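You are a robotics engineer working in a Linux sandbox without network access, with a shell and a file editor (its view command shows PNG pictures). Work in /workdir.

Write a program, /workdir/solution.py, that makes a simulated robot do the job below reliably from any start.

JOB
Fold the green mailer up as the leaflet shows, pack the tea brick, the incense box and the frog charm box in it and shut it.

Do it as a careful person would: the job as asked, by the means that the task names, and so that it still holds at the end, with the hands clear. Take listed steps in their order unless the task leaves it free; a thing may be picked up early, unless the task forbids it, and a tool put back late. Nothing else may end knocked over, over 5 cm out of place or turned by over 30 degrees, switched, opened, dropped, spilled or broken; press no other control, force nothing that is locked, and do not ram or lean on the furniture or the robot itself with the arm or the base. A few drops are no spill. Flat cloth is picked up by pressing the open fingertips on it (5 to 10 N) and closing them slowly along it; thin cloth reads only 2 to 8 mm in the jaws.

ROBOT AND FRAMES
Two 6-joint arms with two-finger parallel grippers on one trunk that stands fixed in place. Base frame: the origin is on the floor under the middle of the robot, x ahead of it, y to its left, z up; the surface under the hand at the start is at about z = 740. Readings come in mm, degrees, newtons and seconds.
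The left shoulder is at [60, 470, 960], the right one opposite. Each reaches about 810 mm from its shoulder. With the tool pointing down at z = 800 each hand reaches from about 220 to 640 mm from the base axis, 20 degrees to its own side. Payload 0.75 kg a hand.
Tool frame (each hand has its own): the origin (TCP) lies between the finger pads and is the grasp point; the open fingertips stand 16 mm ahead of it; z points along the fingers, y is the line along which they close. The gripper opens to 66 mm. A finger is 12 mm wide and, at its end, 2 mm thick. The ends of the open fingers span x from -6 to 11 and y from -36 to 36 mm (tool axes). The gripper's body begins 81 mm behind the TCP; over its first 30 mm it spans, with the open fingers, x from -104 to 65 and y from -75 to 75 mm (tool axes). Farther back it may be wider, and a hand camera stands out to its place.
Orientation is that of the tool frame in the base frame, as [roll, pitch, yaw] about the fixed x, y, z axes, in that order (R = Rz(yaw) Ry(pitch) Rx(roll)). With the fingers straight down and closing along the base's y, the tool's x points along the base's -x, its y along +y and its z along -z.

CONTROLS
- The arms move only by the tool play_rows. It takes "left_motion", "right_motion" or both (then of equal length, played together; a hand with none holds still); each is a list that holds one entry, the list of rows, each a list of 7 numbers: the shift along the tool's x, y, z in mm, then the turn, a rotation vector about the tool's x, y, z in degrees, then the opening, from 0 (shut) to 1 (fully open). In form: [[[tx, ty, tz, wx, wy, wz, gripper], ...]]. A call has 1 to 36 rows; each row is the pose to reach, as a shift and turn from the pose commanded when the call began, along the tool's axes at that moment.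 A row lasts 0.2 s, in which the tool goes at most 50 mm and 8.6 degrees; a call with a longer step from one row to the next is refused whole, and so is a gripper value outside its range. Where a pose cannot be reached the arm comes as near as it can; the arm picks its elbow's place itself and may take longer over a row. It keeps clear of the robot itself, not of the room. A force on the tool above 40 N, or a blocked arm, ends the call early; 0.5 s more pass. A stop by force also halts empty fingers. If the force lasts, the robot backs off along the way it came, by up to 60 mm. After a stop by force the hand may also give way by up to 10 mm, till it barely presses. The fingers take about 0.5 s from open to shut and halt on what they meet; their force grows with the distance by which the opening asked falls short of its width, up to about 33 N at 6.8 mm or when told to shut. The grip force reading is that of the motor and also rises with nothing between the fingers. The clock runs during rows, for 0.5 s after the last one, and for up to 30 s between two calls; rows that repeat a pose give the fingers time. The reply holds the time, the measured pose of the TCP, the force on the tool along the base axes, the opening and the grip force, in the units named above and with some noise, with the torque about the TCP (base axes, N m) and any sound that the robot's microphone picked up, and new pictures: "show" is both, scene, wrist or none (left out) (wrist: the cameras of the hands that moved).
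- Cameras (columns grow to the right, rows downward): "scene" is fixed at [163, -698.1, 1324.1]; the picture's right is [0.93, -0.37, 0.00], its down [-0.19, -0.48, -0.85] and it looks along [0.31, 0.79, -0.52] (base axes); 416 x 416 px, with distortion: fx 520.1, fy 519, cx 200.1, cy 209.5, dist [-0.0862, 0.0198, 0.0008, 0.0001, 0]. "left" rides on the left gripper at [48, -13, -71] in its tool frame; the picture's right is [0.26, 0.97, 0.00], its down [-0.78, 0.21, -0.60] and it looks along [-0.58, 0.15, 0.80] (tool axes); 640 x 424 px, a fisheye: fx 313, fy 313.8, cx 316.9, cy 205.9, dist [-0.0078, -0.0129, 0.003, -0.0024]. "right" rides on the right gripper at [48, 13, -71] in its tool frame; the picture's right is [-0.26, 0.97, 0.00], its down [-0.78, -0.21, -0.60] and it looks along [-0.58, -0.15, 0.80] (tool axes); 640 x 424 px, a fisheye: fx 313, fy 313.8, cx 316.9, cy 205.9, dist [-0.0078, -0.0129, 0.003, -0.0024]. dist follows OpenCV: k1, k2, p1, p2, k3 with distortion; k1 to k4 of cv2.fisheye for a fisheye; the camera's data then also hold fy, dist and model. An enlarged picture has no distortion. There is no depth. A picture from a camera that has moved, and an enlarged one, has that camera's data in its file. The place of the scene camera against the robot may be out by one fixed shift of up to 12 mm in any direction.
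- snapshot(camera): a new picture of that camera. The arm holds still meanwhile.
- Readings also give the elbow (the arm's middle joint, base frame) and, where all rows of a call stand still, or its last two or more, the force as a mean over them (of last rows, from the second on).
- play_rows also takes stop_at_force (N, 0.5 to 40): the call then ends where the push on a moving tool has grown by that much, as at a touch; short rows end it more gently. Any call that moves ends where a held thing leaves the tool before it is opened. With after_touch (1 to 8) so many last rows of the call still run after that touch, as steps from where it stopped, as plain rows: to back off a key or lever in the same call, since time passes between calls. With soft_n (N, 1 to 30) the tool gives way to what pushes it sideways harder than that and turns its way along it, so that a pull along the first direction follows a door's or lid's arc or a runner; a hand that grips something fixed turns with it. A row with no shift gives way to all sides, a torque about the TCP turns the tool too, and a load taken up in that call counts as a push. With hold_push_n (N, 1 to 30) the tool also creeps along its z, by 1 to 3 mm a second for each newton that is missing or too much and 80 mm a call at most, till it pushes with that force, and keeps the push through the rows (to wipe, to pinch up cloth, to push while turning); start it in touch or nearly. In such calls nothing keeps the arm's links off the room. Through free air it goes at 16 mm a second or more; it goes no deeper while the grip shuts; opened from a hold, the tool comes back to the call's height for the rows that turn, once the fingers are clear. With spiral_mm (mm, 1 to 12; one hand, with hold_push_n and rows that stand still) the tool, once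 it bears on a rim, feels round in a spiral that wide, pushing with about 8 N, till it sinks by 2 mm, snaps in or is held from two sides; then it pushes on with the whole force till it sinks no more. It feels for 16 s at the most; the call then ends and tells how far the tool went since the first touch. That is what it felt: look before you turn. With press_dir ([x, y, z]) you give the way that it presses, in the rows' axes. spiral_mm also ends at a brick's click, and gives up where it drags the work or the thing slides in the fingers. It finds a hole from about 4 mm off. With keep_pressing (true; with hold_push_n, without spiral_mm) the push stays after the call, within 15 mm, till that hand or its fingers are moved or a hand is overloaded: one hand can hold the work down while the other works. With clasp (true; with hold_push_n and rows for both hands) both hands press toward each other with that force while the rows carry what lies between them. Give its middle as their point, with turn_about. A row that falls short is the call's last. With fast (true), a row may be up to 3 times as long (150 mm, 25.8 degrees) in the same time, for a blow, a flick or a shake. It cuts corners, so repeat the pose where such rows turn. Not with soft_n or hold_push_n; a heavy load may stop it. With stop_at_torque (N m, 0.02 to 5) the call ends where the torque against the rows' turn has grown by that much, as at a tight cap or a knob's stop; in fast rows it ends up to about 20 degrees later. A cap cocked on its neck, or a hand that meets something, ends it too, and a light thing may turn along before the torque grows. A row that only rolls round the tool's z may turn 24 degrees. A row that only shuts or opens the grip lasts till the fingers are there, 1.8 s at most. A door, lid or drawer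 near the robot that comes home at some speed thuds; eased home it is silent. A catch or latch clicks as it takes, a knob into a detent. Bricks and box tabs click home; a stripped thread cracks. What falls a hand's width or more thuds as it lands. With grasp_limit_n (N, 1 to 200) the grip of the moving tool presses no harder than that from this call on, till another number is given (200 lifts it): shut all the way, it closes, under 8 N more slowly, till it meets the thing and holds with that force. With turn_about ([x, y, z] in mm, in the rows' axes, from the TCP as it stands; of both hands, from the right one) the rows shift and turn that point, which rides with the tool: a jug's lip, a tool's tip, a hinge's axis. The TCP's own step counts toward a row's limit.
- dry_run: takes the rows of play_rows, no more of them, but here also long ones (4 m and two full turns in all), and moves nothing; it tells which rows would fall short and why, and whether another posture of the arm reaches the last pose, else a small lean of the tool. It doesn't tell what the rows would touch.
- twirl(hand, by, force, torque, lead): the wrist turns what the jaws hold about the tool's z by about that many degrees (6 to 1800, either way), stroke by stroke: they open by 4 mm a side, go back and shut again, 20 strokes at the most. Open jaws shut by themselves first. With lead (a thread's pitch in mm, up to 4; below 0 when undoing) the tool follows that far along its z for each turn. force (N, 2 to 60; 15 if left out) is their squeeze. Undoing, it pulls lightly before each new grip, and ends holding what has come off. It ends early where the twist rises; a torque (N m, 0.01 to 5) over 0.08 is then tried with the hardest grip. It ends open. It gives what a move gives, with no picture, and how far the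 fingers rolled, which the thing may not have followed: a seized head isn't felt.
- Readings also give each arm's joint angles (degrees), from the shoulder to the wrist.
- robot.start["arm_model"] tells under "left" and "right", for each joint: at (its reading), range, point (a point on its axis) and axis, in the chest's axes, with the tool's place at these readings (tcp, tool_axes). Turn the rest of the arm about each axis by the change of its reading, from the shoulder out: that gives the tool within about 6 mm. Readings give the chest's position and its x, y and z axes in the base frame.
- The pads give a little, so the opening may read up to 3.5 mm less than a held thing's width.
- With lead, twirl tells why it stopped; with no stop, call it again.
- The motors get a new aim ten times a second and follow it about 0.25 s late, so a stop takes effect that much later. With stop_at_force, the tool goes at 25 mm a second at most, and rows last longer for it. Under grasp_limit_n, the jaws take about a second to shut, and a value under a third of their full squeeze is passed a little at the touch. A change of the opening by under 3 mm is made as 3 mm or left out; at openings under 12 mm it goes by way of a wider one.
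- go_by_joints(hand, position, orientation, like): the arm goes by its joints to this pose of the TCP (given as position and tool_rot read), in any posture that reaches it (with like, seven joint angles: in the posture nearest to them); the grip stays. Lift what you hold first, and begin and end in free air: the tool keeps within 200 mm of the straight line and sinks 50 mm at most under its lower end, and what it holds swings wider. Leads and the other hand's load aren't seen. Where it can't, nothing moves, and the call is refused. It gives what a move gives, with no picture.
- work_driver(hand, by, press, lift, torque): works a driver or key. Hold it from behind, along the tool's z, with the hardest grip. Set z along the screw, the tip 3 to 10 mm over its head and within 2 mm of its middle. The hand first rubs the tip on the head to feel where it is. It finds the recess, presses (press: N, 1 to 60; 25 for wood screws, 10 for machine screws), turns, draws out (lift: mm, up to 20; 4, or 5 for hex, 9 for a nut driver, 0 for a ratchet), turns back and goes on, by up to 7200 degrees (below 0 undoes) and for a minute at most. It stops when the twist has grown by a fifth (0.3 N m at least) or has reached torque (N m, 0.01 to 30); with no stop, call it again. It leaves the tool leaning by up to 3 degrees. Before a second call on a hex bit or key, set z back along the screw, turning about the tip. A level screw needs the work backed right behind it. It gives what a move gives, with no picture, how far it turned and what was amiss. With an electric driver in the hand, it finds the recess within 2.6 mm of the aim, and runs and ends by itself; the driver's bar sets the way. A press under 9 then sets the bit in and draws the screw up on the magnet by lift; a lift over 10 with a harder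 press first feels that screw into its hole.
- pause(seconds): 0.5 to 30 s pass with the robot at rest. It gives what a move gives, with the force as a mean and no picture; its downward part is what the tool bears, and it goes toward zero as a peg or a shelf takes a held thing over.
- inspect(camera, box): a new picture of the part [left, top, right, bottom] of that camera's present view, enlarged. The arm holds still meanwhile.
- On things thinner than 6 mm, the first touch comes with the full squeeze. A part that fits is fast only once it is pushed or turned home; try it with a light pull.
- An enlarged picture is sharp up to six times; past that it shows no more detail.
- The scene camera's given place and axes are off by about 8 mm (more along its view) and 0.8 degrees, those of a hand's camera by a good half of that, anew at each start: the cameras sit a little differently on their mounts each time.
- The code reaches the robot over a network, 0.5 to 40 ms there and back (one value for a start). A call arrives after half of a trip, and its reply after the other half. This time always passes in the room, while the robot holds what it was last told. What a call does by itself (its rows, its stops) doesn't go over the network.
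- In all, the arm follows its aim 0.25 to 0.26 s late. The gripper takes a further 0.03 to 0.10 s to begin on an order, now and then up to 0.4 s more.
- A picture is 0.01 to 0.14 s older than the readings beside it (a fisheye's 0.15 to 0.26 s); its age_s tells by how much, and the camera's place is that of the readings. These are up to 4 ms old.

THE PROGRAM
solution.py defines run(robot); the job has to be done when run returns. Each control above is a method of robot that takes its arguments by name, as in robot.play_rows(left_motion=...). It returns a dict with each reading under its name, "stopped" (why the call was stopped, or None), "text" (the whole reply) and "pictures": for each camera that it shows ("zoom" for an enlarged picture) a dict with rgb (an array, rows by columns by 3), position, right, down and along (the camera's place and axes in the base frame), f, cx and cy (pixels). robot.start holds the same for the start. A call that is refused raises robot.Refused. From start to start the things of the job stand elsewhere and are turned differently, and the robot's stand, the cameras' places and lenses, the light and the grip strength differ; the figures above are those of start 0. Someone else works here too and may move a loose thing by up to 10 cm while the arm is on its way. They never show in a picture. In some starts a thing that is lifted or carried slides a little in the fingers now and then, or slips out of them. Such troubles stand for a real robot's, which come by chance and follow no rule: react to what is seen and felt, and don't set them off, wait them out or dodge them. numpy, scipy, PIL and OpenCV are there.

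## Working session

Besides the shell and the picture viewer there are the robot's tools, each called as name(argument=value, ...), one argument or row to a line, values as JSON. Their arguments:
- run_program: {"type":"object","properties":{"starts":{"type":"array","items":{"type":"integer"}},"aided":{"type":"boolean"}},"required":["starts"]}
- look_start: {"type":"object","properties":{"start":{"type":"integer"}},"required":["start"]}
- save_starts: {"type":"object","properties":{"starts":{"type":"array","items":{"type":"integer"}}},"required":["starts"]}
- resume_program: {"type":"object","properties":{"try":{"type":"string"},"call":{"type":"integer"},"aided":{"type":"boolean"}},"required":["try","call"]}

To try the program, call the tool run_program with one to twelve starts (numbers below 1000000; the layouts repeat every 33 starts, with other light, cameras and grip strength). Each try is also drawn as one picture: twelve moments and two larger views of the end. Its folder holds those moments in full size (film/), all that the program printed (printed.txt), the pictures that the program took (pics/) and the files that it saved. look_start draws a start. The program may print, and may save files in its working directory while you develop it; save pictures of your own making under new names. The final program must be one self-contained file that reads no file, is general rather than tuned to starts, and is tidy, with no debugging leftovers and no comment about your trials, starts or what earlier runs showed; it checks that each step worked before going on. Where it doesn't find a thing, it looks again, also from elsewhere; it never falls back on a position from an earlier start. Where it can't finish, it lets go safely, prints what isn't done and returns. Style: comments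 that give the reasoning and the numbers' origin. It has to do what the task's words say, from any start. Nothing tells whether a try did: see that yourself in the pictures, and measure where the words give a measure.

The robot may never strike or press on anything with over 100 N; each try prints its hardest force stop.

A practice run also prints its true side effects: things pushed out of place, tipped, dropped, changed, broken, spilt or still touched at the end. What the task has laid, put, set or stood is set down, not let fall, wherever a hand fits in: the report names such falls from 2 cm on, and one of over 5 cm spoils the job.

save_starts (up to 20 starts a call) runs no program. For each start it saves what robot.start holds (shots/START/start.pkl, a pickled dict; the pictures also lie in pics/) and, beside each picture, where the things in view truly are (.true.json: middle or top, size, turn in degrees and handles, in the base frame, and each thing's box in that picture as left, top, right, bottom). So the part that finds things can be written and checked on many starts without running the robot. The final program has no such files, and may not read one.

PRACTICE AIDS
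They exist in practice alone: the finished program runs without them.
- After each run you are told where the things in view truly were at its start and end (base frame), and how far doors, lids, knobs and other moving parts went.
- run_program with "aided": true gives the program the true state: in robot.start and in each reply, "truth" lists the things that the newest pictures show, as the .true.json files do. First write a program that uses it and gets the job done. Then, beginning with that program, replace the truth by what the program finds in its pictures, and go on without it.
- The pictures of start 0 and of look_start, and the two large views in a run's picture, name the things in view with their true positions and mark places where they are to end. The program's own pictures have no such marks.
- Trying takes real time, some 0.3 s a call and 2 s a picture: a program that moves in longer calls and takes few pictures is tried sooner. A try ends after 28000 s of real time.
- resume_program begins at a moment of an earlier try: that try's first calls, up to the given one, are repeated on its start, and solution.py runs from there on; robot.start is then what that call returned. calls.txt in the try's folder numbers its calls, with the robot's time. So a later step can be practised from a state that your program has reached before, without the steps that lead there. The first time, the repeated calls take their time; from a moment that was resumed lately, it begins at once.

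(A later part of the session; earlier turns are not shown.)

```bash
cd /workdir; for d in 100_start25 101_start19; do echo == $d; grep -v 'choose\|press \[' runs/$d/trace.txt | cut -c1-170; done
```

```text
== 100_start25
384 # roll 1 stage 0 0 m 400 1 -0 front=69 back=84 tuck=5 FE+=92 BE+=91 S+=32 FE-=93 BE-=90
395    front held at -44 207 223 miss 0.3 -0.8 -0.1 F 1 -1 -1 gap 63.8 | oF -1 2 11 | m 391.4 -1.4 -1.7 0.0 front=92 back=82 I+=31
402    ironed at -18 174 107 miss 0.5 -1.1 0.7 F 1 -1 0 gap 0.0 | oF 1 1 14 | m 391.4 -1.6 -1.7 0.0 BE+=88 S+=46 T+=56 I+=25
405    stood at -13 67 61 miss -0.5 1.7 0.0 F 0 8 -2 gap 64.1 | oF -0 -4 13 | m 391.4 -1.6 -1.7 0.0 BE+=90 S+=90 I+=31
407    rolled at -1 62 47 miss -0.5 -4.4 4.6 F -1 3 -0 gap 47.8 | oF 0 -3 12 | m 396.8 -7.0 -5.6 0.0 T+=67 I+=60
408 ! ['stopped in row 10 (left hand): the held thing left the tool; the commanded pose is now the measured one']
412    over at -2 79 18 miss -1.3 -6.3 7.0 F -4 -1 0 gap 15.1 | oF 1 2 10 | m 396.0 -5.0 -3.8 0.0 FE+=89 T+=71 I+=104
414 ! ['heard: click']
415    down at -5 82 8 miss -3.2 -3.2 -6.3 F 3 -8 8 gap 9.3 | oF 1 1 11 | m 395.4 -4.2 -2.9 0.0 back=88 T+=82 I+=99
428    12 at 1 82 73 miss 1.1 -0.9 2.8 F 0 -0 10 gap 0.0 | oF 0 1 11 | m 394.2 -3.1 -2.0 0.0 T+=85 I+=94
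430    21 at 1 82 72 miss 1.2 -0.7 2.3 F 4 -4 17 gap 0.0 | oF 1 2 10 | m 394.2 -3.1 -2.0 0.0 T+=92 I+=87
442 # rolled 1 stage 0 0 m 399 0 -2 
== 101_start19
380 # roll 1 stage 0 0 m 400 -2 -1 front=69 back=86 tuck=8 FE+=93 BE+=89 S+=33 FE-=93 BE-=90
391    front held at -37 207 243 miss -0.1 0.2 -0.0 F 1 0 -0 gap 63.6 | oF 1 5 10 | m 401.4 2.8 -1.0 0.0 front=91 back=85 I+=35
398    ironed at -16 173 106 miss 2.3 -1.3 -0.6 F 1 -1 -1 gap 0.0 | oF -1 3 11 | m 400.8 2.2 -0.7 0.0 S+=42 T+=61 I+=24
401    stood at -12 68 61 miss -0.1 2.7 -0.4 F 0 8 -2 gap 64.8 | oF 0 -5 13 | m 401.4 2.0 -1.0 0.0 BE+=91 S+=90 I+=30
403    rolled at 3 61 58 miss 3.8 -5.8 15.0 F 2 1 3 gap 46.8 | oF 2 -1 11 | m 409.2 -5.6 -7.0 0.0 T+=65 I+=50
405    over at -2 80 15 miss -1.2 -4.7 4.3 F -2 -1 -0 gap 16.3 | oF 2 2 11 | m 408.0 -4.0 -5.8 0.0 FE+=90 T+=70 I+=107
407 ! ['heard: click']
408    down at -5 82 13 miss -3.1 -3.0 -1.4 F 3 -5 17 gap 9.1 | oF 0 2 11 | m 406.0 -2.4 -3.9 0.0 back=88 BE+=89 T+=82 I+=98
421    12 at 1 82 72 miss 1.0 -0.5 2.2 F 1 -0 9 gap 0.0 | oF 1 1 10 | m 405.1 -2.0 -3.2 0.0 T+=89 I+=91
423    21 at 1 83 71 miss 1.0 -0.0 1.3 F 2 -1 19 gap 0.0 | oF 2 2 10 | m 405.1 -2.0 -3.2 0.0 T+=95 I+=84
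437 # rolled 1 stage 0 0 m 401 -4 -3 
```

```bash
cd /workdir/src; cat a_math.py b_arm.py c_card.py
```

```text
import contextlib
import itertools
import re

import cv2
import numpy as np
from scipy.optimize import least_squares
from scipy.spatial import KDTree
from scipy.spatial.transform import Rotation

# Units are mm, degrees and newtons throughout.
X, Y, UP = np.eye(3)
NONE = np.zeros(3)
TABLE, TABLE_EDGE = 740.0, 250  # the height of its top, and an x beyond which there is sure to be table


class Trouble(Exception):
    """A step did not work; the text says what is amiss."""


def vec(*numbers):
    return np.array(numbers, float)


def sin(angle):
    return np.sin(np.radians(angle))


def cos(angle):
    return np.cos(np.radians(angle))


def atan2(y, x):
    return np.degrees(np.arctan2(y, x))


def wrap(angle):
    return (angle + 180) % 360 - 180


def norm(v):
    return float(np.linalg.norm(v))


def turn(vector):
    return Rotation.from_rotvec(np.radians(vector)).as_matrix()


def turn_of(matrix):
    return np.degrees(Rotation.from_matrix(matrix).as_rotvec())


def ry(angle):
    c, s = cos(angle), sin(angle)
    return np.array([[c, 0, s], [0, 1, 0], [-s, 0, c]])


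def rz(angle):
    c, s = cos(angle), sin(angle)
    return np.array([[c, -s, 0], [s, c, 0], [0, 0, 1]])


def upright(yaw, lean_x=0, lean_y=0):
    """A tool that points down with its camera looking toward `yaw` (it closes across that way),
    then leant so that the wrist goes toward +x and +y by the given angles."""
    return turn([-lean_y, lean_x, 0]) @ rz(yaw) @ ry(180)


def steps(first, last, most):
    """Values after `first` up to `last`, at most `most` apart."""
    return np.linspace(first, last, int(np.ceil(abs(last - first) / most - 1e-9)) + 1)[1:]


# ---------------------------------------------------------------------------------------------------------------
# Arms and hands

# The hand in its tool frame, measured in the cameras' pictures. A finger tapers: for each z, its least and
# greatest x and its thickness. The blocks are the finger rail, the motor, the two cameras and the wrist.
TIP = vec(3.5, 0, 16)
FINGER = np.array([(-72, -23, 24, 31), (-62, -23, 24, 31), (-50, -31, 32, 27), (-41, -27, 28, 26), (-29, -22, 21, 23),
                   (-14, -14.5, 16, 16.5), (4, -6, 11, 8), (10, -2.5, 8, 4.5), (16, .5, 6.5, 1.5)])
BLOCKS = np.array([[(-30, -79, -98), (30, 79, -72)], [(-42, -36, -135), (35, 36, -72)],
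                   [(35, -24, -92), (63, 24, -70)], [(-118, -23, -130), (-75, 23, -97)],
                   [(-85, -20, -136), (-40, 20, -110)], [(-30, -30, -230), (30, 30, -135)]], float)
# The trunk's deck overhangs the near edge of the table: how far it juts out, and its lower and upper side.
DECK = (175, 815, 855)


def block_points(low, high, spacing=12):
    axes = [np.linspace(a, b, int((b - a) / spacing) + 2) for a, b in zip(low, high)]
    points = np.stack(np.meshgrid(*axes, indexing='ij'), -1).reshape(-1, 3)
    return points[((points == low) | (points == high)).any(1)]


BODY_POINTS = np.vstack([block_points(*block) for block in BLOCKS])
FINGER_POINTS = np.array([(x, y, z) for z, a, b, t in FINGER for x in np.linspace(a, b, 4) for y in (0, t / 2, t)])


def hand_points(tcp, axes, grip):
    finger = FINGER_POINTS + 33 * grip * Y
    return np.vstack([finger, finger * [1, -1, 1], BODY_POINTS]) @ axes.T + tcp


def hand_distance(tcp, axes, grip, points):
    """How near the given points come to a hand; 0 where one is inside it, and 50 at most."""
    local = (points - tcp) @ axes
    local = local[(np.abs(local + (28, 0, 107)) < (140, 130, 173)).all(1)]
    if not len(local):
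        return 50.0
    outside = np.maximum(np.abs(local - BLOCKS.mean(1)[:, None]) - np.diff(BLOCKS, axis=1) / 2, 0)
    body = np.sqrt(np.einsum('bpk,bpk->bp', outside, outside).min())
    x, y, z = local[:, 0], np.abs(local[:, 1]) - 33 * grip, local[:, 2]
    low, high, thick = (np.interp(z, FINGER[:, 0], FINGER[:, k]) for k in (1, 2, 3))
    gaps = np.c_[.9 * np.maximum(low - x, x - high), np.maximum(-y, .9 * (y - thick)), np.maximum(z - 16, -72 - z)]
    return min(body, np.linalg.norm(np.maximum(gaps, 0), axis=1).min(), 50.0)


def deck_distance(points):
    front, low, high = DECK
    above = np.maximum(points[:, 2] - high, low - points[:, 2])
    return np.hypot(np.maximum(points[:, 0] - front, 0), np.maximum(above, 0)).min()


def leaflet_distance(points):
    """The leaflet leans back by 30 degrees behind the work, so the hands keep on this side of such a plane."""
    return ((580 - points[:, 0]) * cos(30) + (points[:, 2] - TABLE) * sin(30)).min()


def clutter_distance(points):
    """Other people's things stand at the table's two ends, up to 130 mm high."""
    return np.maximum(330 - np.abs(points[:, 1]), points[:, 2] - TABLE - 130).min()


class Arm:
    """One arm: its kinematics, its calibration and what it was last told."""

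    REAL = [0, 1, 3, 4, 5, 6]  # the third of the seven joints listed is fixed

    def __init__(self, start, name):
        model = start['arm_model'][name]
        points = np.array(model['point'])[self.REAL]
        self.name, self.sign = name, 1 if name == 'left' else -1
        self.limits = np.array(model['range'])[self.REAL]
        self.shoulder = points[1] + np.round(start['chest position'])
        upper = points[2] - points[1]
        self.upper, self.fore = norm(upper), norm(points[4] - points[2])
        self.reach = norm(model['tcp'] - points[4])
        self.kink = atan2(norm(upper[:2]), upper[2]) - model['at'][1]
        # What the readings are off by: six joint zeros, the arm's foot, the camera's place and its turn.
        self.errors = np.zeros(15)
        self.read(start)
        self.goal, self.sent = self.q.copy(), self.q.copy()
        self.grip, self.push = self.gap / 66, NONE
        self.load = None  # the item that it carries

    def chain(self, q):
        """TCP, tool axes, and a point and the axis of each joint."""
        waist = rz(-self.sign * q[0])
        forearm = waist @ ry(q[1] + q[2])
        rolled = forearm @ rz(-self.sign * q[3])
        tool = rolled @ ry(q[4]) @ rz(-self.sign * q[5])
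        elbow = self.shoulder + self.upper * waist @ vec(sin(q[1] + self.kink), 0, cos(q[1] + self.kink))
        wrist = elbow + self.fore * forearm[:, 2]
        points = np.array([self.shoulder, self.shoulder, elbow, wrist, wrist, wrist])
        axes = np.array([-self.sign * UP, waist[:, 1], waist[:, 1], -self.sign * forearm[:, 2], rolled[:, 1],
                         -self.sign * tool[:, 2]])
        return wrist + self.reach * tool[:, 2], tool, points, axes

    def jacobian(self, q):
        tcp, _, points, axes = self.chain(q)
        return np.vstack([np.radians(np.cross(axes, tcp - points).T), axes.T])

    def read(self, reply):
        """Take the readings over. The pose is given more finely than the joints, so it refines them."""
        if self.name + '_position' not in reply:
            return
        q = np.array(reply[self.name + '_joint angles'])[self.REAL]
        tcp, tool = self.chain(q)[:2]
        seen = Rotation.from_euler('xyz', reply[self.name + '_tool_rot'], degrees=True).as_matrix()
        miss = np.r_[reply[self.name + '_position'] - tcp, turn_of(seen @ tool.T)]
        weight = vec(10, 10, 10, 20, 20, 20)
        system = np.vstack([self.jacobian(q) * weight[:, None], 30 * np.eye(6)])
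        self.q = q + np.linalg.lstsq(system, np.r_[miss * weight, np.zeros(6)], rcond=None)[0]
        self.gap = reply[self.name + '_finger_gap']
        self.force = np.array(reply[self.name + '_wrist_force'])

    def pose(self, q, errors=None):
        """Where the TCP and its axes truly are when the joints read q."""
        errors = self.errors if errors is None else errors
        tcp, tool = self.chain(q + errors[:6])[:2]
        return tcp + errors[6:9], tool

    def postures(self, tcp, tool):
        """The joint readings that give this true pose: none, or the wrist bent either way."""
        to_wrist = tcp - self.errors[6:9] - self.reach * tool[:, 2] - self.shoulder
        span, bearing = norm(to_wrist), atan2(to_wrist[1], to_wrist[0])
        if span > self.upper + self.fore - 2 or span < 100:
            return []
        slope = atan2(norm(to_wrist[:2]), to_wrist[2])
        upper = slope - np.degrees(np.arccos((self.upper ** 2 + span ** 2 - self.fore ** 2) / (2 * self.upper * span)))
        fore = slope + np.degrees(np.arccos((self.fore ** 2 + span ** 2 - self.upper ** 2) / (2 * self.fore * span)))
        rest = (rz(bearing) @ ry(fore)).T @ tool
        roll, bend = atan2(rest[1, 2], rest[0, 2]), atan2(norm(rest[:2, 2]), rest[2, 2])
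        spin = atan2(rest[2, 1], -rest[2, 0])
        found = [vec(-self.sign * bearing, upper - self.kink, fore - upper + self.kink, -self.sign * wrap(roll + half),
                     way * bend, -self.sign * wrap(spin + half)) - self.errors[:6] for half, way in ((0, 1), (180, -1))]
        return [q for q in found if self.margin(q) > 1]

    def margin(self, q):
        return min((q - self.limits[:, 0]).min(), (self.limits[:, 1] - q).min())

    def ease(self, q):
        """Degrees to spare before a joint's stop, or the stretched elbow or wrist, where control gets poor."""
        return min(self.margin(q) + 15, abs(q[4]), q[2] - self.kink)

    def command(self, q, heading):
        """The joints to ask for so that the soft arm is at q and exerts self.push, its joints going the ways `heading`.

        Sag, friction band and stiffness (N m per degree) are fitted to the gap between commands and readings.
        """
        tcp, _, points, axes = self.chain(q)
        at_wrist, at_tcp = (-(np.cross(p - points, UP) * axes).sum(1) for p in (points[4], tcp))
        sag = vec(0, -1.22 * at_wrist[1] / 400, -.33 * at_wrist[2] / 250, -.0023 * at_tcp[3], -.001 * at_tcp[4], 0)
        band = vec(.18, 1.05 * at_wrist[1] / 400, .4 * at_wrist[2] / 250, .15, .25, .15)
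        torque = np.cross(axes, tcp - points) @ self.push / 1000
        # Under load the friction is less sure, so a lead that would take from the push is left out.
        heading = np.where(heading * torque < -.3, 0, heading)
        return q + sag + band * heading + torque / vec(2.6, 3.8, 6.2, 1.1, 2.2, .5)

    def camera(self, picture, q, errors=None):
        """A picture of the hand's camera, with the camera put where it truly was."""
        errors = self.errors if errors is None else errors
        (read_at, read_axes), (at, axes) = self.chain(q)[:2], self.pose(q, errors)
        change = axes @ turn(errors[12:]) @ read_axes.T
        place = at + axes @ (read_axes.T @ (picture['position'] - read_at) + errors[9:12])
        return dict(picture, position=place, **{k: change @ picture[k] for k in ('right', 'down', 'along')})


# ---------------------------------------------------------------------------------------------------------------
# The mailer
#
# Its frame has the origin on the table under the middle of the base, x toward the lid and y to the left. The
# die-cut was measured in enlarged pictures of the flat blank. The card is 3 mm thick and hinges about its middle.

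CARD = 3.0
WALL, LID, TUCK, TUCK_END = 50.5, 117.6, 215.0, 277.7  # creases and end along x
EAR, WING, SIDE, TOP, INNER, INNER_END = 84.9, 77.1, 88.3, 155.2, 162.1, 228.1  # and along y
SIDE_CREASES = [('side', 1), ('top', 1), ('inner', 1)]
# Where the mailer is worked on (x, y, yaw): aslant while it is flat and long, then square before the robot.
SLANT_PLACES, SQUARE_PLACE = [(350, -8, 45), (350, 8, -45)], (396, 0, 0)
BASE_POINTS = [(6, -40), (6, -20), (0, -40), (0, -20), (0, -55)]
FAR_RIM = (10, -85, 70)


def both(half):
    return half + [(x, -y) for x, y in half[::-1]]


def mirrored(outline, x=1, y=1):
    return [(a * x, b * y) for a, b in outline][::x * y]


def die_cut():
    """For each panel: the one it hangs on, the way from that to it, its crease's distance that way, its outline."""
    ear = [(116, EAR), (114.6, 106.7), (99.8, 132.1), (58, 132.1), (54.1, 128.2), (53.8, EAR)]
    wing = [(210.2, WING), (189.2, 135.8), (162, 135.8), (138.9, 115.7), (126.6, 99.5), (121.3, 85.1), (120.3, WING)]
    panels = {
        'base': (None, X, 0, both([(WALL, SIDE), (-WALL, SIDE)])),
        'front': ('base', -X, WALL, both([(-WALL, 86), (-117.8, 86), (-117.8, 10.8), (-110, 7.7), (-107, 2)])),
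        'back': ('base', X, WALL, both([(LID, 86), (WALL, 86)])),
        'lid': ('back', X, LID, both([(TUCK, 78.1), (LID, 78.1)])),
        'tuck': ('lid', X, TUCK, both([(TUCK_END, 51.1), (274.6, 61.4), (266.3, 69.6), (255.8, 72.8), (TUCK, 72.8)]))}
    for s in (1, -1):
        panels['front ear', s] = ('front', s * Y, EAR, mirrored(ear, -1, s))
        panels['back ear', s] = ('back', s * Y, EAR, mirrored(ear, 1, s))
        panels['wing', s] = ('lid', s * Y, WING, mirrored(wing, 1, s))
        panels['side', s] = ('base', s * Y, SIDE, mirrored([(52, SIDE), (52, TOP), (-52, TOP), (-52, SIDE)], 1, s))
        panels['top', s] = (('side', s), s * Y, TOP, mirrored([(48, TOP), (48, INNER), (-48, INNER), (-48, TOP)], 1, s))
        panels['inner', s] = (('top', s), s * Y, INNER, mirrored(
            [(48, INNER), (45, INNER_END), (9, INNER_END), (8, 231.2), (-8, 231.2), (-9, INNER_END), (-45, INNER_END),
             (-48, INNER)], 1, s))
    return {name: (parent, way, crease, np.c_[outline, np.full(len(outline), CARD / 2)])
            for name, (parent, way, crease, outline) in panels.items()}


def fill(outline, spacing=7):
    """Points over a flat panel and along its edges."""
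    low, high = outline.min(0), outline.max(0)
    contour = outline[:, :2].astype(np.float32)
    inside = [(x, y, CARD / 2) for x in np.arange(low[0], high[0], spacing) for y in np.arange(low[1], high[1], spacing)
              if cv2.pointPolygonTest(contour, (x, y), False) > 0]
    edges = [np.linspace(a, b, int(norm(b - a) / spacing) + 2) for a, b in zip(outline, np.roll(outline, -1, 0))]
    return np.vstack([np.reshape(inside, (-1, 3))] + edges)


PANELS = die_cut()
PANEL_POINTS = {name: fill(panel[3]) for name, panel in PANELS.items()}


def folded(folds, axes=np.eye(3), shift=NONE):
    """For each panel the turn and shift that take it from the flat blank to its place."""
    placed = {None: (axes, shift)}
    for name, (parent, way, crease, _) in PANELS.items():
        axes, shift = placed[parent]
        hinge, fold = way * crease + UP * CARD / 2, turn(np.cross(way, UP) * folds.get(name, 0))
        placed[name] = axes @ fold, shift + axes @ (hinge - fold @ hinge)
    return placed


def set_after(angle):
    """Where a crease comes to rest after being bent this far: it keeps a good half, beyond the first 10 degrees."""
    return .57 * max(angle - 10, 0)


class Flap:
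    """Creases that are bent together, and the point of a panel's cut edge by which they are worked."""

    def __init__(self, creases, panel, edge):
        self.creases, self.panel, self.edge = creases, panel, edge
        self.way = PANELS[panel][1]

    def along(self, angle):
        """The way from the crease to the edge, when the flap is bent by `angle`."""
        return self.way * cos(angle) + UP * sin(angle)

    def tool(self, stance, lean):
        """A hand that leans the flap's way. The stance tells how far it looks, and leans, to the left of that."""
        look, aside = stance
        return turn(np.cross(UP, self.way) * lean) @ rz(atan2(self.way[1], self.way[0])) @ upright(look, 0, aside)


class Mailer:
    """Where the mailer lies and how far each crease is folded."""

    def __init__(self, x, y, yaw, folds=()):
        self.x, self.y, self.yaw = x, y, yaw
        self.folds = {**dict.fromkeys(PANELS, 0.0), **dict(folds)}

    @property
    def origin(self):
        return vec(self.x, self.y, TABLE)

    def changed(self, changes):
        """A copy with other values for 'x', 'y', 'yaw' or folds."""
        place = [changes.get(k, getattr(self, k)) for k in ('x', 'y', 'yaw')]
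        return Mailer(*place, {name: changes.get(name, fold) for name, fold in self.folds.items()})

    def value(self, key):
        return self.folds[key] if key in self.folds else getattr(self, key)

    def placements(self):
        return folded(self.folds, rz(self.yaw), self.origin)

    def cloud(self, without=()):
        placed = self.placements()
        return np.vstack([points @ placed[name][0].T + placed[name][1] for name, points in PANEL_POINTS.items()
                          if name not in without] + [np.zeros((0, 3))])


ASIDE = (0, 12, -12, 24, -24)
STANCES = list(itertools.product((90, -90), ASIDE))  # in which the jaws close across a flap's edge
FRONT_FLAP = Flap(['front'], 'front', (-117.8, 45))
TUCK_FLAP = Flap(['tuck'], 'tuck', (TUCK_END, 20))
INNER_FLAP = Flap(SIDE_CREASES[1:], ('inner', 1), (22, INNER_END))


class Item:
    """One of the three small boxes. Its yaw is that of its long side; the jaws close across that."""

    def __init__(self, name, length, width, height):
        self.name, self.size = name, vec(length, width, height)
        self.at, self.yaw = None, 0.  # the middle of its underside, in the base frame

    def cloud(self):
        half = self.size * (.5, .5, 0)
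        return block_points(-half, self.size - half, 8) @ rz(self.yaw).T + self.at
```

```bash
cd /workdir/src; cat d_see.py; cat ../dev/ds.py
```

```text
# ---------------------------------------------------------------------------------------------------------------
# Seeing the mailer

def project(picture, points):
    """Pixels of points given in the base frame."""
    offset = np.atleast_2d(points) - picture['position']
    x, y, z = (offset @ picture[k] for k in ('right', 'down', 'along'))
    k = picture.get('dist')
    if picture.get('model') == 'fisheye':
        radius = np.hypot(x, y) + 1e-9
        angle = np.arctan2(radius, z)
        inner = np.minimum(angle, 1.3) ** 2  # the lens's polynomial means nothing outside the picture
        scale = angle * (1 + inner * (k[0] + inner * (k[1] + inner * (k[2] + inner * k[3])))) / radius
        u, v = x * scale, y * scale
    else:
        u, v = x / np.maximum(z, 1), y / np.maximum(z, 1)
        if k is not None:
            square = np.minimum(u * u + v * v, 1)
            scale = 1 + square * (k[0] + square * k[1])
            u, v = u * scale, v * scale
    return np.c_[picture['f'] * u + picture['cx'], picture.get('fy', picture['f']) * v + picture['cy']]


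def developed(picture):
    """The picture with two more layers: how green and how bright each pixel is."""
    rgb = cv2.GaussianBlur(picture['rgb'].astype(np.float32), (0, 0), .7) + 6
    return dict(picture, green=2 * rgb[..., 1] / (rgb[..., 0] + rgb[..., 2]) - 1, bright=rgb.mean(2))


def sample(layer, pixels, outside=-1.):
    pixels = pixels.astype(np.float32)
    rows = pixels.reshape(-1, 1, 2) if pixels.ndim == 2 else pixels
    found = cv2.remap(layer, rows[..., 0], rows[..., 1], cv2.INTER_LINEAR, borderValue=outside)
    return found.reshape(pixels.shape[:-1])


def shifted(picture, change):
    spin = turn(change[3:])
    return dict(picture, position=picture['position'] + change[:3],
                **{k: spin @ picture[k] for k in ('right', 'down', 'along')})


def search_blank(pictures, cell=4):
    """The flat blank's rough place: the best match of its shape with the green seen on the table."""
    x, y = np.meshgrid(np.arange(-200, 960, cell), np.arange(-640, 640, cell), indexing='ij')
    ground = np.stack([x, y, np.full(x.shape, TABLE + CARD)], -1).reshape(-1, 3)
    votes = np.zeros(x.shape, np.float32)
    for picture in pictures:
        pixels = project(picture, ground).reshape(*x.shape, 2)
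        green, bright = sample(picture['green'], pixels), sample(picture['bright'], pixels)
        votes += np.where(green > .25, 1, np.where(bright > 90, -1, 0))  # the dark arms tell nothing
    votes = np.clip(votes / 2, -1, 1)
    half, best = 320 // cell, (-1e9,)
    for yaw in range(-180, 180, 3):
        shape = np.zeros((2 * half + 1,) * 2, np.float32)
        for panel in PANELS.values():
            cv2.fillPoly(shape, [np.int32((panel[3] @ rz(yaw).T)[:, 1::-1] / cell + half + .5)], 1)
        shape = 2 * shape - cv2.dilate(shape, np.ones((13, 13)))
        _, score, _, (column, row) = cv2.minMaxLoc(cv2.matchTemplate(votes, shape, cv2.TM_CCORR) / np.abs(shape).sum())
        best = max(best, (score, x[row + half, 0], y[0, column + half], yaw))
    return Mailer(*map(float, best[1:])), best[0]


def edge_samples(outline, spacing=3):
    """Points along a panel's edges, and the edges' directions."""
    found = []
    for a, b in zip(outline, np.roll(outline, -1, 0)):
        length = norm(b - a)
        if length > 6:
            along = (b - a) / length
            found += [(a + s * along, along) for s in np.linspace(2, length - 2, int(length / spacing))]
    return np.array(found)


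PANEL_EDGES = {name: edge_samples(panel[3]) for name, panel in PANELS.items()}


def skyline(picture, mailer):
    """Where the model's green meets the background: panels, points on the flat blank, pixels, outward normals."""
    mask = np.zeros(picture['green'].shape, np.float32)
    names, flat, pixels, normals = [], [], [], []
    placed = mailer.placements()
    for name in PANELS:
        axes, shift = placed[name]
        face = UP * CARD / 2 * np.sign((picture['position'] - shift) @ axes[:, 2] - CARD / 2)
        points, along = PANEL_EDGES[name][:, 0] + face, PANEL_EDGES[name][:, 1]
        at, ahead, outside = (project(picture, (points + step) @ axes.T + shift)
                              for step in (0, along, np.cross(along, UP)))
        cv2.fillPoly(mask, [np.int32(at * 8)], 1, shift=3)
        normal = (ahead - at)[:, ::-1] * [1, -1]
        normal *= (np.sign(((outside - at) * normal).sum(1)) / (np.linalg.norm(normal, axis=1) + 1e-9))[:, None]
        names += [list(PANELS).index(name)] * len(at)
        flat.append(points), pixels.append(at), normals.append(normal)
    flat, pixels, normals = map(np.vstack, (flat, pixels, normals))
    across = sample(mask, pixels[:, None] + normals[:, None] * vec(-4, 2.5, 5, 8)[:, None])
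    keep = (across[:, 0] > .5) & (np.abs(across[:, 1:]).max(1) < .1)
    return np.array(names)[keep], flat[keep], pixels[keep], normals[keep]


def match_skyline(picture, mailer, span):
    """Pairs points of the model's skyline with the nearest step from green to table within `span` pixels."""
    names, flat, pixels, normals = skyline(picture, mailer)
    is_green = picture['green'] > .25
    if not len(names) or is_green.sum() < 200:
        return names[:0], flat[:0], pixels[:0], normals[:0]
    level, light = np.median(picture['green'][is_green]), np.median(picture['bright'][is_green])
    walk = np.arange(-span - 3, span + 3.1, .5)
    line = pixels[:, None] + normals[:, None] * walk[:, None]
    green, bright = sample(picture['green'], line) / level, sample(picture['bright'], line) / light
    # Half the card's greenness marks the edge; 3 pixels on it must be neither green nor the dark of a hand.
    step = ((green[:, 6:-7] > .5) & (green[:, 7:-6] <= .5) & (green[:, :-13] > .7) & (green[:, 13:] < .3)
            & (bright[:, 13:] > .8))
    nearest = np.where(step, np.abs(walk[6:-7]), 1e9).argmin(1)
    rows = np.arange(len(names))
    before, after = green[rows, nearest + 6], green[rows, nearest + 7]
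    found = pixels + normals * (walk[nearest + 6] + .5 * (before - .5) / np.maximum(before - after, 1e-6))[:, None]
    keep = step.any(1)
    return names[keep], flat[keep], found[keep], normals[keep]


def edge_misses(picture, mailer, matches):
    names, flat, found, normals = matches
    placed = mailer.placements()
    axes, shift = (np.array([placed[name][k] for name in PANELS])[names] for k in (0, 1))
    return ((project(picture, np.einsum('nij,nj->ni', axes, flat) + shift) - found) * normals).sum(1)


def robust_fit(misses, first, span):
    return least_squares(misses, first, loss='soft_l1' if span > 8 else 'cauchy', f_scale=max(.7, span / 6))


def fit_camera(picture, mailer, spans):
    """The picture with its camera moved so that the model lies on the blank, or None if it won't."""
    change = np.zeros(6)
    for span in spans:
        matches = match_skyline(shifted(picture, change), mailer, span)
        if len(matches[0]) < 80:
            return None
        fit = robust_fit(lambda c: np.r_[edge_misses(shifted(picture, c), mailer, matches), c[:3] / 30, c[3:] / 8],
                         change, span)
        change = fit.x
    return shifted(picture, change) if np.median(np.abs(fit.fun)) < .4 else None


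def fit_arms(views, mailer):
    """Finds the arms' errors and the blank's place from views (arm, joints, picture); returns the place and how
    many views of the worse arm agree with it."""
    arms = list({arm.name: arm for arm, _, _ in views}.values())
    # How large each error may be: the wrist sags most, and the foot is tied loosely since only the gap between
    # the two arms matters.
    spread = np.tile([.5, .5, .5, 1.5, 3, .5, 8, 3, 2, 3, 3, 3, .5, .5, .5], len(arms))
    for spans in ((40, 25, 15, 8, 5, 3), (20, 10, 5, 3, 3)):
        fitted = [(arm, q, picture, fit_camera(arm.camera(picture, q), mailer, spans)) for arm, q, picture in views]
        fitted = [view for view in fitted if view[3]]

        def misses(values):
            errors = dict(zip(arms, values[3:].reshape(-1, 15)))
            spin, origin = rz(values[2] - mailer.yaw), vec(*values[:2], TABLE)
            found = []
            for arm, q, picture, seen in fitted:
                camera = arm.camera(picture, q, errors[arm])
                found += [camera['position'] - origin - spin @ (seen['position'] - mailer.origin),
                          120 * sum(np.cross(spin @ seen[k], camera[k]) for k in ('right', 'down', 'along'))]
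            return np.r_[np.ravel(found), values[3:] / spread]

        first = np.r_[mailer.x, mailer.y, mailer.yaw, np.ravel([arm.errors for arm in arms])]
        fit = least_squares(misses, first, loss='soft_l1')
        for arm, errors in zip(arms, fit.x[3:].reshape(-1, 15)):
            arm.errors = errors
        mailer = Mailer(*fit.x[:3])
    agree = np.abs(fit.fun[:6 * len(fitted)]).reshape(-1, 6).max(1) < 4
    return mailer, min(sum(ok and view[0] is arm for ok, view in zip(agree, fitted)) for arm in arms)


# dataset helpers: exec'd after the solution's source
import pickle,glob,sys,os,time
src=''.join(open(f).read() for f in sorted(glob.glob('/workdir/src/[a-s]_*.py')))+open('/workdir/src/z_dev.py').read()
open('/workdir/tmp/all_ds.py','w').write(src)
exec(compile(src,'/workdir/tmp/all_ds.py','exec'))
def sheet(ims,cols,width,path='/workdir/tmp/s.png'):
    ims=[cv2.resize(im,(width,int(width*im.shape[0]/im.shape[1])),interpolation=cv2.INTER_AREA) for im in ims]
    h=max(im.shape[0] for im in ims); out=np.zeros((h*-(-len(ims)//cols),width*cols,3),np.uint8)
    for k,im in enumerate(ims): out[k//cols*h:k//cols*h+im.shape[0],k%cols*width:(k%cols+1)*width]=im
    Image.fromarray(out).save(path)
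def label(im,text):
    im=np.ascontiguousarray(im).copy(); cv2.putText(im,text,(4,22),0,.7,(255,255,0),2); return im
```

```bash
cd /workdir/src; cat e_move.py
```

```text
# ---------------------------------------------------------------------------------------------------------------
# Moving the hands

class Pose:
    """A hand's pose in the mailer's frame: the point midway between the fingertips, the tool's axes, the opening
    (0 to 1) and the force that the hand is to exert."""

    def __init__(self, at, axes, grip=0., push=NONE):
        self.at, self.axes, self.grip, self.push = np.array(at, float), axes, grip, np.array(push, float)

    def moved(self, step=NONE, **changes):
        return Pose(**{**vars(self), 'at': self.at + step, **changes})

    def turned(self, point, vector):
        spin = turn(vector)
        return Pose(point + spin @ (self.at - point), spin @ self.axes, self.grip, self.push)


def finger_at(point, axes, toward, grip=1., push=NONE):
    """The pose that puts the end of one finger's pad at `point`: the finger that the other lies `toward` from."""
    return Pose(point + axes[:, 1] * np.sign(axes[:, 1] @ toward) * 33 * grip, axes, grip, push)


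def through(pose_for, *keys):
    """Poses for numbers that go from key to key, by 6 at the most at a time."""
    keys = np.array(keys, float)
    between = [a + k * (b - a) for a, b in zip(keys, keys[1:]) for k in steps(0, 1, 6 / max(*np.abs(b - a), 6))]
    return [pose_for(*numbers) for numbers in (keys[0], *between)]


class Hands:
    """Moves the two hands. Poses are written for the left hand and side; face(-1) mirrors them for the right."""

    PARK = vec(5, -25, 125, 0, 75, 0)  # joints: folded up high over the arm's own side
    PACE = vec(2.2, 2.2, 1.6, .9, 1, .8) / 6  # rows per degree of each joint: about 25 mm a row at the hand

    def __init__(self, robot):
        self.robot = robot
        self.arms = {1: Arm(robot.start, 'left'), -1: Arm(robot.start, 'right')}
        self.mailer, self.things, self.locked = None, {}, set()  # locked: the sides whose tabs have clicked
        self.station = None  # where the mailer is to lie for the step at hand
        self.stirred = True  # whether a hand has moved since the last look
        self.items = [Item('tea brick', 75, 46, 17), Item('incense box', 70, 36, 16), Item('frog charm box', 48, 44, 17)]
        self.face(1)

    def face(self, side):
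        self.side, self.mirror = side, np.diag([1., side, 1.])
        self.own, self.other = self.arms[side], self.arms[-side]

    def call(self, control, **arguments):
        reply = getattr(self.robot, control)(**arguments)
        for arm in self.arms.values():
            arm.read(reply)
        if re.search('heard:.*click', reply['text']):
            self.locked.add(self.side)
        self.stirred |= control != 'snapshot'
        return reply

    def photo(self, arm):
        picture = developed(self.call('snapshot', camera=arm.name)['pictures'][arm.name])
        return arm, arm.q.copy(), picture

    @property
    def frame(self):
        return rz(self.mailer.yaw) @ self.mirror

    def to_base(self, pose):
        axes = self.frame @ pose.axes @ self.mirror
        return self.mailer.origin + self.frame @ pose.at - axes @ TIP, axes

    def pose_of(self, arm, q):
        tcp, axes = arm.pose(q)
        return Pose(self.frame.T @ (tcp + axes @ TIP - self.mailer.origin), self.frame.T @ axes @ self.mirror,
                    arm.grip, self.frame.T @ arm.push)

    def where(self, arm):
        return self.pose_of(arm, arm.q)

    def aim(self, arm):
        return self.pose_of(arm, arm.goal)

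    def by_joints(self, arm, q):
        tcp, axes = arm.chain(q)[:2]
        self.call('go_by_joints', hand=arm.name, position=tcp.tolist(), like=np.insert(q, 2, 0).tolist(),
                  orientation=Rotation.from_matrix(axes).as_euler('xyz', degrees=True).tolist())
        arm.sent = q

    def anchor(self, arm, q=None):
        """Rows count from the pose last commanded, which is unknown at first and after a stop. A move by joints
        makes it known: to the command q, or else to where the arm stands."""
        if q is None:
            arm.goal, arm.push = arm.q.copy(), NONE
        try:
            self.by_joints(arm, arm.command(arm.q, 0) if q is None else q)
        except self.robot.Refused:
            arm.sent = arm.command(arm.q, 0)

    def track(self, arm, poses, speed=15, spin=5, q=None):
        """Rows (joints, opening, force) along straight lines through the poses, from the arm's goal or from q."""
        last, q = (self.aim(arm), arm.goal) if q is None else (poses[0], q)
        rows = []
        for pose in poses:
            change = turn_of(last.axes.T @ pose.axes)
            for k in steps(0, 1, 1 / max(1, norm(pose.at - last.at) / speed, norm(change) / spin)):
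                between = Pose(last.at + k * (pose.at - last.at), last.axes @ turn(k * change))
                nearby = [p for p in arm.postures(*self.to_base(between)) if np.abs(p - q).max() < 45]
                if not nearby:
                    raise Trouble(f'the {arm.name} hand cannot reach {between.at.round()}')
                q = nearby[0]
                rows.append((q, last.grip + k * (pose.grip - last.grip),
                             self.frame @ (last.push + k * (pose.push - last.push))))
            last = pose
        return rows

    def play(self, tracks, slips=True, **options):
        """Plays rows for one or both arms ({arm: rows}), after checking that the hands miss each other."""
        count = max(map(len, tracks.values())) + 3  # the last rows let the arms settle
        tracks = {arm: rows + rows[-1:] * (count - len(rows)) for arm, rows in tracks.items()}
        for k in range(count - 3):
            states = [tracks[arm][k] if arm in tracks else (arm.goal, arm.grip) for arm in self.arms.values()]
            left, right = [(*arm.pose(state[0]), state[1]) for arm, state in zip(self.arms.values(), states)]
            if hand_distance(*left, hand_points(*right)) < 3:
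                raise Trouble('the hands would meet')
        commands = {}
        for arm, rows in tracks.items():
            commands[arm], since, heading, still = [(arm.sent, arm.grip)], arm.goal.copy(), np.zeros(6), 0
            for q, grip, arm.push in rows:
                # Friction opposes the way that each joint goes. At rest it fades, and a lead kept up against it
                # would turn into some 10 N on whatever the hand touches.
                still = still + 1 if np.allclose(q, arm.goal, atol=1e-3) else 0
                went = np.abs(q - since) > .05
                heading[went], since[went], arm.goal = np.sign(q - since)[went], q[went], q
                heading *= still < 2
                commands[arm].append((arm.command(q, heading), grip))
        # A row may go 50 mm and 8.6 degrees; longer ones are split, for both arms alike.
        rows = {arm: [] for arm in tracks}
        for k in range(count):
            ends = [(*arm.chain(c[k][0])[:2], *arm.chain(c[k + 1][0])[:2]) for arm, c in commands.items()]
            parts = max(1, *(max(norm(b - a) / 45, norm(turn_of(m.T @ n)) / 8) for a, m, b, n in ends))
            for arm, c in commands.items():
                rows[arm] += [(c[k][0] + s * (c[k + 1][0] - c[k][0]), c[k + 1][1]) for s in steps(0, 1, 1 / parts)]
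        first, count = 0, len(rows[arm])
        while first < count:
            motions = {}
            for arm in rows:
                start, axes = arm.chain(arm.sent)[:2]
                motion = []
                for arm.sent, arm.grip in rows[arm][first:first + 36]:
                    tcp, tool = arm.chain(arm.sent)[:2]
                    motion.append(np.r_[axes.T @ (tcp - start), turn_of(axes.T @ tool), np.clip(arm.grip, 0, 1)].tolist())
                motions[arm.name + '_motion'] = [motion]
            try:
                reply = self.call('play_rows', **motions, **options)
            except self.robot.Refused as refusal:
                reply = {'stopped': str(refusal), 'text': ''}
            slipped = re.search(r'row (\d+).*held thing left', reply['text'])
            first += int(slipped[1]) if slipped else 36
            if slipped and slips:
                # Card that gives way between the fingers counts as a lost grasp, which slackens both arms.
                first = min(first, count - 1)
                for arm in sorted(self.arms.values(), key=lambda arm: arm in rows):
                    self.anchor(arm, rows[arm][first - 1][0] if arm in rows else arm.sent)
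            elif reply['stopped'] or 'short' in reply['text']:
                for arm in self.arms.values():
                    self.anchor(arm)
                    arm.grip = 0 if arm.load else arm.gap / 66
                raise Trouble(f'a move was cut short: {reply["stopped"] or "out of reach"}')

    def go(self, arm, *poses, speed=15, spin=5, **options):
        self.play({arm: self.track(arm, poses, speed, spin)}, **options)

    def go_both(self, own, other, speed=15, spin=5):
        self.play({arm: self.track(arm, poses, speed, spin) for arm, poses in ((self.own, own), (self.other, other))})

    def obstacles(self, arm, without=()):
        """Points on all that the arm has to miss: the mailer, the other things and the other arm."""
        other = self.arms[-arm.sign]
        elbow, wrist = other.chain(other.goal)[2][2:4]
        clouds = [hand_points(*other.pose(other.goal), other.grip), *self.things.values()]
        clouds += [np.linspace(elbow, wrist, 15) + 30 * way for way in (X, -X, UP, -UP)]
        return np.vstack(clouds + ([self.mailer.cloud(without)] if self.mailer else []))

    def room(self, arm, q, grip, cloud):
        """The hand's distance from the nearest obstacle, from the table and from what surrounds the work."""
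        tcp, axes = arm.pose(q)
        points = hand_points(tcp, axes, grip)
        return min(hand_distance(tcp, axes, grip, cloud), deck_distance(points) - 8, points[:, 2].min() - TABLE,
                   leaflet_distance(points) + 15, clutter_distance(points) + 15)

    def route(self, arm, goal, grips):
        """Joints, a row apart, that lead to the goal through free air. Two trees of ways are grown from the two ends
        toward random postures till they meet; then corners are cut. Only near a tight end may the way be tight."""
        cloud, ends, dice = self.obstacles(arm), (arm.goal, goal), np.random.default_rng(0)
        rooms = [self.room(arm, end, grip, cloud) for end, grip in zip(ends, grips)]

        def rows_apart(a, b):
            return np.abs((b - a) * self.PACE).max(-1)

        def leg(a, b):
            """The part of the straight way that is free, and whether that is all of it."""
            way = [a + k * (b - a) for k in steps(0, 1, 1 / max(rows_apart(a, b), 1))]
            for k, q in enumerate(way):
                spans = [rows_apart(q, end) for end in ends]
                need = min(25, *(room - .3 * min(abs(room), 25) + 2.5 * max(span - 1, 0) for room, span in zip(rooms, spans)))
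                grip = grips[np.argmin(spans)] if min(spans) < 3 else max(grips)
                if arm.margin(q) < 1 or q[2] - arm.kink < 15 or self.room(arm, q, grip, cloud) < need:
                    return way[:k], False
            return way, True

        def grow(tree, target):
            way = tree[np.argmin(rows_apart(np.array([way[-1] for way in tree]), target))]
            more, whole = leg(way[-1], target)
            tree += [way + more[:k + 1] for k in range(len(more))]
            return way + more, whole

        trees = [[[end]] for end in ends]
        for k in range(600):
            near = (ends[k % 2], self.PARK)[k % 6 > 3]
            first, _ = grow(trees[k % 2], near + dice.normal(size=6) * (k > 1) * dice.uniform(1, 12) / self.PACE)
            second, met = grow(trees[1 - k % 2], first[-1])
            if met:
                rest, way = (first + second[-2::-1])[::1 - 2 * (k % 2)], [arm.goal]
                while len(rest) > 1:
                    cuts = ((n, *leg(rest[0], rest[n])) for n in range(len(rest) - 1, 1, -2))
                    n, more, _ = next((cut for cut in cuts if cut[2]), (1, rest[1:2], True))
                    way, rest = way + more, rest[n:]
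                return way[1:]
        raise Trouble(f'no free way for the {arm.name} hand')

    def swing(self, arm, q, grip):
        """Goes to the joints q through free air."""
        if np.allclose(arm.goal, q) and arm.grip == grip:
            return
        way, jump = self.route(arm, q, (arm.grip, grip)), False
        grips = np.interp(range(len(way)), (min(2, len(way) / 2 - 2), max(len(way) - 4, len(way) / 2 - 1)), (arm.grip, grip))
        # Rows cannot take the wrist through its stretched posture, so those parts are done by joints.
        for stretched, part in itertools.groupby(zip(way, grips, [NONE] * len(way)), key=lambda row: abs(row[0][4]) < 15):
            part = list(part)
            if jump:
                self.by_joints(arm, part[0][0])
                arm.goal = part[0][0]
            if not stretched:
                self.play({arm: part})
            jump = stretched

    def rehearse(self, arm, poses):
        """The best posture for a stroke: degrees to spare along it, and its rows."""
        best = (0, None)
        for q in arm.postures(*self.to_base(poses[0])):
            try:
                rows = self.track(arm, poses, 25, 10, q)
            except Trouble:
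                continue
            best = max(best, (min(arm.ease(row[0]) for row in rows), rows), key=lambda option: option[0])
        return best

    def approach(self, arm, poses):
        """Goes to the first of the poses, in the posture that suits the whole stroke."""
        ease, rows = self.rehearse(arm, poses)
        if ease < 15:
            raise Trouble(f'the {arm.name} hand cannot make its stroke')
        self.swing(arm, rows[0][0], poses[0].grip)

    def park(self, arm):
        self.swing(arm, self.PARK, arm.grip)

    def sweep(self, arm, poses):
        """Points on all that the hand passes through in a stroke."""
        rows = self.rehearse(arm, poses)[1]
        if not rows:
            raise Trouble(f'the {arm.name} hand cannot make its stroke')
        points = np.vstack([hand_points(*arm.pose(q), grip) for q, grip, _ in rows])
        return points[np.unique(np.floor(points / 11), axis=0, return_index=True)[1]]

    def free_poses(self, arm, points, hand, card):
        """Poses of the shut hand on any of the points, the best first: easy, upright, and well clear of the clouds
        of the other hand (the robot itself refuses to come within some 20 mm) and of the card."""
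        options = []
        for yaw, lean, way in itertools.product(range(0, 360, 30), (0, 12, 24, 34, 42), range(0, 360, 30)):
            axes = upright(yaw, lean * cos(way), lean * sin(way))
            for rank, point in enumerate(points if lean or not way else []):
                pose = Pose(vec(*point, CARD)[:3], axes)
                at = self.to_base(pose)
                ease = max(map(arm.ease, arm.postures(*at)), default=0)
                body = BODY_POINTS @ at[1].T + at[0]
                if min(ease, deck_distance(body), leaflet_distance(body) + 20, body[:, 2].min() - TABLE) < 22:
                    continue
                room = min(hand_distance(*at, 0, card), 16)
                room = min(room, hand_distance(*at, 0, hand) - 14) if room > 1 else 0
                if room > 1 and hand_distance(*at, 0, hand) > 19:
                    options.append((room + .2 * min(ease, 40) - .1 * lean - 2 * rank, pose))
        return [pose for _, pose in sorted(options, key=lambda option: -option[0])]
```

```bash
cd /workdir/src; python3 - <<'E'
s=open('g_fold.py').read()
a=s.index("    def over_side("); b=s.index("    def on_top_fold(")
s=s[:a]+'''    def over_side(self, y, z, lean, x, clear, force):
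        """The inner finger's tip at (y, z), and the outer one at x, `clear` of the upright side wall or as wide as it
        goes."""
        axes = turn(-6 * Y) @ upright(180 + max(lean, 0), 0, lean)  # turned, or the wrist would meet its stop
        across, jaws = vec(0, SIDE + CARD / 2 + clear - y, 68 - z), axes[:, 1] * np.sign(axes[1, 1])
        gap = np.clip(max(across @ jaws, across[1] / jaws[1]), 0, 66)
        return finger_at(vec(x - gap * jaws[0], y, z), axes, Y, gap / 66, -force * Y)

'''+s[b:]
a=s.index("        sweep = through(self.over_side"); b=s.index("        return [sweep[0].moved(60 * UP)")
s=s[:a]+'''        sweep = through(self.over_side, (148, 77, 26, -26, 150, 0), (90, 77, 26, -26, 90, 0), (60, 77, 31, -26, 30, 0),
                        (42, 77, 31, -26, 3, 2), (42, 77, 31, -26, -1.5, 5))
        keys = [(-6, 39, 31, -26, 5), (10, 41, 14, -26, 5), (26, 44, -3, -24, 3), (45, 50, -5, -15, 1), (75, 59, -5, -6, 0),
                (88, 59, -5, -4, 0)]
        arc = [(81.5 - 2.5 * sin(a) - reach * cos(a), 69 + 2.5 * cos(a) - reach * sin(a), lean, x, -1.5, force)
               for a, reach, lean, x, force in keys]
'''+s[b:]
open('g_fold.py','w').write(s)
E
cat > /tmp/chk.py <<'E'
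exec(open('/workdir/dev/ds.py').read())
st=pickle.load(open('/workdir/shots/25/start.pkl','rb'))
class R: start=st
b=Job(R); b.mailer=Mailer(396,0,0,{'front':90,'back':84,'lid':1,'tuck':5}); b.face(1)
for part in b.roll_stroke():
    for p in part:
        at=b.to_base(p)
        print(fm(p.at),'g%.2f'%p.grip,[round(hand_distance(*at,p.grip,b.mailer.cloud([k for k in PANELS if k not in ks]))) for ks in([('wing',1),'lid'],['front'],['back'])],end=' | ') if True else 0
    print()
E
python3 /tmp/chk.py | fold -w 200 | tail -12
```

```text
-13 175 123 g1.00 [50, 50, 50] | -13 175 63 g1.00 [45, 50, 50] | -13 169 63 g1.00 [41, 50, 50] | -13 163 63 g1.00 [39, 50, 50] | -13 157 63 g1.00 [36, 50, 50] | -13 151 63 g1.00 [34, 50, 50] | -13 146
 63 g1.00 [33, 50, 50] | -13 140 63 g1.00 [32, 50, 50] | -13 134 63 g1.00 [32, 48, 50] | -13 128 63 g1.00 [31, 46, 50] | -13 122 63 g1.00 [31, 45, 50] | -13 117 63 g1.00 [31, 45, 50] | -13 113 62 g1.0
0 [29, 45, 49] | -12 110 62 g1.00 [28, 46, 49] | -12 107 62 g1.00 [26, 46, 49] | -12 104 62 g1.00 [25, 45, 48] | -12 100 62 g1.00 [23, 42, 48] | -12 97 61 g1.00 [22, 39, 47] | -11 94 61 g1.00 [21, 36,
 47] | -11 91 61 g1.00 [20, 33, 46] | -11 87 61 g1.00 [19, 30, 46] | -11 84 61 g1.00 [18, 28, 46] | -11 81 61 g1.00 [18, 26, 45] | -11 77 61 g1.00 [18, 23, 46] | -11 73 61 g1.00 [18, 20, 45] | -11 70 
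61 g1.00 [18, 16, 46] | -11 66 61 g1.00 [18, 13, 46] | -11 65 61 g0.95 [19, 12, 47] | 
-12 66 60 g0.93 [19, 12, 47] | -15 65 60 g0.85 [23, 11, 50] | -18 65 59 g0.80 [27, 10, 50] | -21 64 58 g0.77 [31, 10, 50] | -22 65 56 g0.74 [34, 10, 50] | -24 65 55 g0.72 [37, 11, 50] | -24 65 53 g0.7
3 [38, 10, 50] | -21 66 48 g0.72 [34, 10, 50] | -18 67 43 g0.71 [31, 9, 50] | -15 68 37 g0.71 [27, 9, 50] | -13 70 32 g0.64 [24, 8, 50] | -10 73 26 g0.57 [22, 7, 50] | -8 76 20 g0.51 [19, 6, 44] | -6 
78 14 g0.44 [16, 5, 37] | -5 81 13 g0.38 [15, 5, 36] | -5 83 12 g0.31 [15, 5, 35] | -4 85 11 g0.25 [14, 5, 34] | 
```

```bash
cd /workdir/src; ./mk.sh t1.py; L=0 python3 dry.py t1.py 2>&1 | tail -4; ST="088_start25@382 088_start19@377" ./mk.sh t3.py
```

```text
     press [ 0.  0. 24.]
      ease/deck/hand/table/leaf/low y right [ 16 112  50  83 114   0] left [ 24  82  20 117 172   0]
# shutting the lid 1 1 [1] t 1846.7
layout 0 ok cpu 50 sim 1847 calls 539088_start25@382 382
088_start19@377 377
```

resume_program(
  try="088_start19",
  call=377,
  aided=true,
)

```text
start 19: the program ran to its end; ended at 1211 s after 58 calls; force stops 0; side effects: none; picture: runs/102_start19/film.png
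truly, at the start (base frame, mm): green mailer middle [334.0, 112.0, 741.0], turned -82.0 degrees; tea brick middle [537.0, 318.0, 748.0], turned 61.0 degrees; green mailer inside top [338.0, 112.0, 743.0], turned -82.0 degrees; incense box middle [431.0, -199.0, 748.0], turned 112.0 degrees; frog charm box middle [615.0, -218.0, 748.0], turned 35.0 degrees; green mailer left back ear middle [400.0, 230.0, 741.0], turned to 0.0 degrees (shut 90.0, open 0.0); green mailer back wall middle [417.0, 124.0, 741.0], turned to -0.0 degrees (shut 90.0, open 0.0); green mailer left outer wall middle [316.0, 232.0, 741.0], turned to -0.0 degrees (shut 90.0, open 0.0); green mailer right inner wall middle [362.0, -81.0, 741.0], turned to -0.0 degrees (shut 90.0, open 0.0); green mailer left wall top middle [311.0, 269.0, 741.0], turned to -0.0 degrees (shut 90.0, open 0.0); green mailer left lid wing middle [484.0, 236.0, 741.0], turned to 0.0 degrees (shut 90.0, open 0.0); green mailer right wall top middle [357.0, -46.0, 741.0], turned to -0.0 degrees (shut 90.0, open 0.0); green mailer lid middle [499.0, 136.0, 741.0], turned to -0.0 degrees (shut 90.0, open 0.0); green mailer left inner wall middle [306.0, 304.0, 741.0], turned to -0.0 degrees (shut 90.0, open 0.0); green mailer left front ear middle [237.0, 206.0, 741.0], turned to -0.0 degrees (shut 90.0, open 0.0); green mailer right outer wall middle [351.0, -9.0, 741.0], turned to -0.0 degrees (shut 90.0, open 0.0)
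truly, at the end (base frame, mm): green mailer middle [404.0, -1.0, 742.0], turned -92.0 degrees; tea brick middle [537.0, 318.0, 748.0], turned 61.0 degrees; green mailer inside top [408.0, -1.0, 743.0], turned -92.0 degrees; incense box middle [503.0, -266.0, 748.0], turned 180.0 degrees; frog charm box middle [615.0, -218.0, 748.0], turned 35.0 degrees; green mailer right lid wing middle [452.0, -104.0, 857.0], turned to 1.4 degrees (shut 90.0, open 0.0); green mailer left lid wing middle [461.0, 99.0, 857.0], turned to 0.1 degrees (shut 90.0, open 0.0); green mailer left wall top middle [408.0, 85.0, 808.0], turned to 94.7 degrees (shut 90.0, open 0.0); green mailer right inner wall middle [396.0, -195.0, 742.0], turned to 0.1 degrees (shut 90.0, open 0.0); green mailer tuck flap middle [453.0, -3.0, 936.0], turned to 8.1 degrees (shut 90.0, open 0.0); green mailer right front ear middle [373.0, -83.0, 773.0], turned to 93.1 degrees (shut 90.0, open 0.0); green mailer right wall top middle [398.0, -159.0, 742.0], turned to -0.1 degrees (shut 90.0, open 0.0); green mailer right back ear middle [430.0, -87.0, 774.0], turned to 89.5 degrees (shut 90.0, open 0.0); green mailer left outer wall middle [408.0, 88.0, 775.0], turned to 89.6 degrees (shut 90.0, open 0.0); green mailer left inner wall middle [408.0, 81.0, 775.0], turned to 84.6 degrees (shut 90.0, open 0.0); green mailer right outer wall middle [399.0, -122.0, 742.0], turned to 0.4 degrees (shut 90.0, open 0.0)
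truly, parts that move: green mailer left back ear turns from 90 (shut) to 0 (open) degrees: 0 at the start, 0 to 91.1 on the way, 89.4 at the end; green mailer back wall turns from 90 (shut) to 0 (open) degrees: -0 at the start, -0 to 88.5 on the way, 88.5 at the end; green mailer left outer wall turns from 90 (shut) to 0 (open) degrees: -0 at the start, -0 to 90.4 on the way, 89.6 at the end; green mailer right inner wall turns from 90 (shut) to 0 (open) degrees: -0 at the start, -0 to 0.1 on the way, 0.1 at the end; green mailer left wall top turns from 90 (shut) to 0 (open) degrees: -0 at the start, -0 to 111.3 on the way, 94.7 at the end; green mailer left lid wing turns from 90 (shut) to 0 (open) degrees: 0 at the start, 0 to 0.1 on the way, 0.1 at the end; green mailer right wall top turns from 90 (shut) to 0 (open) degrees: -0 at the start, -0.1 to -0 on the way, -0.1 at the end; green mailer lid turns from 90 (shut) to 0 (open) degrees: -0 at the start, -0 to 1.4 on the way, 1 at the end
END 435 1211.3
```

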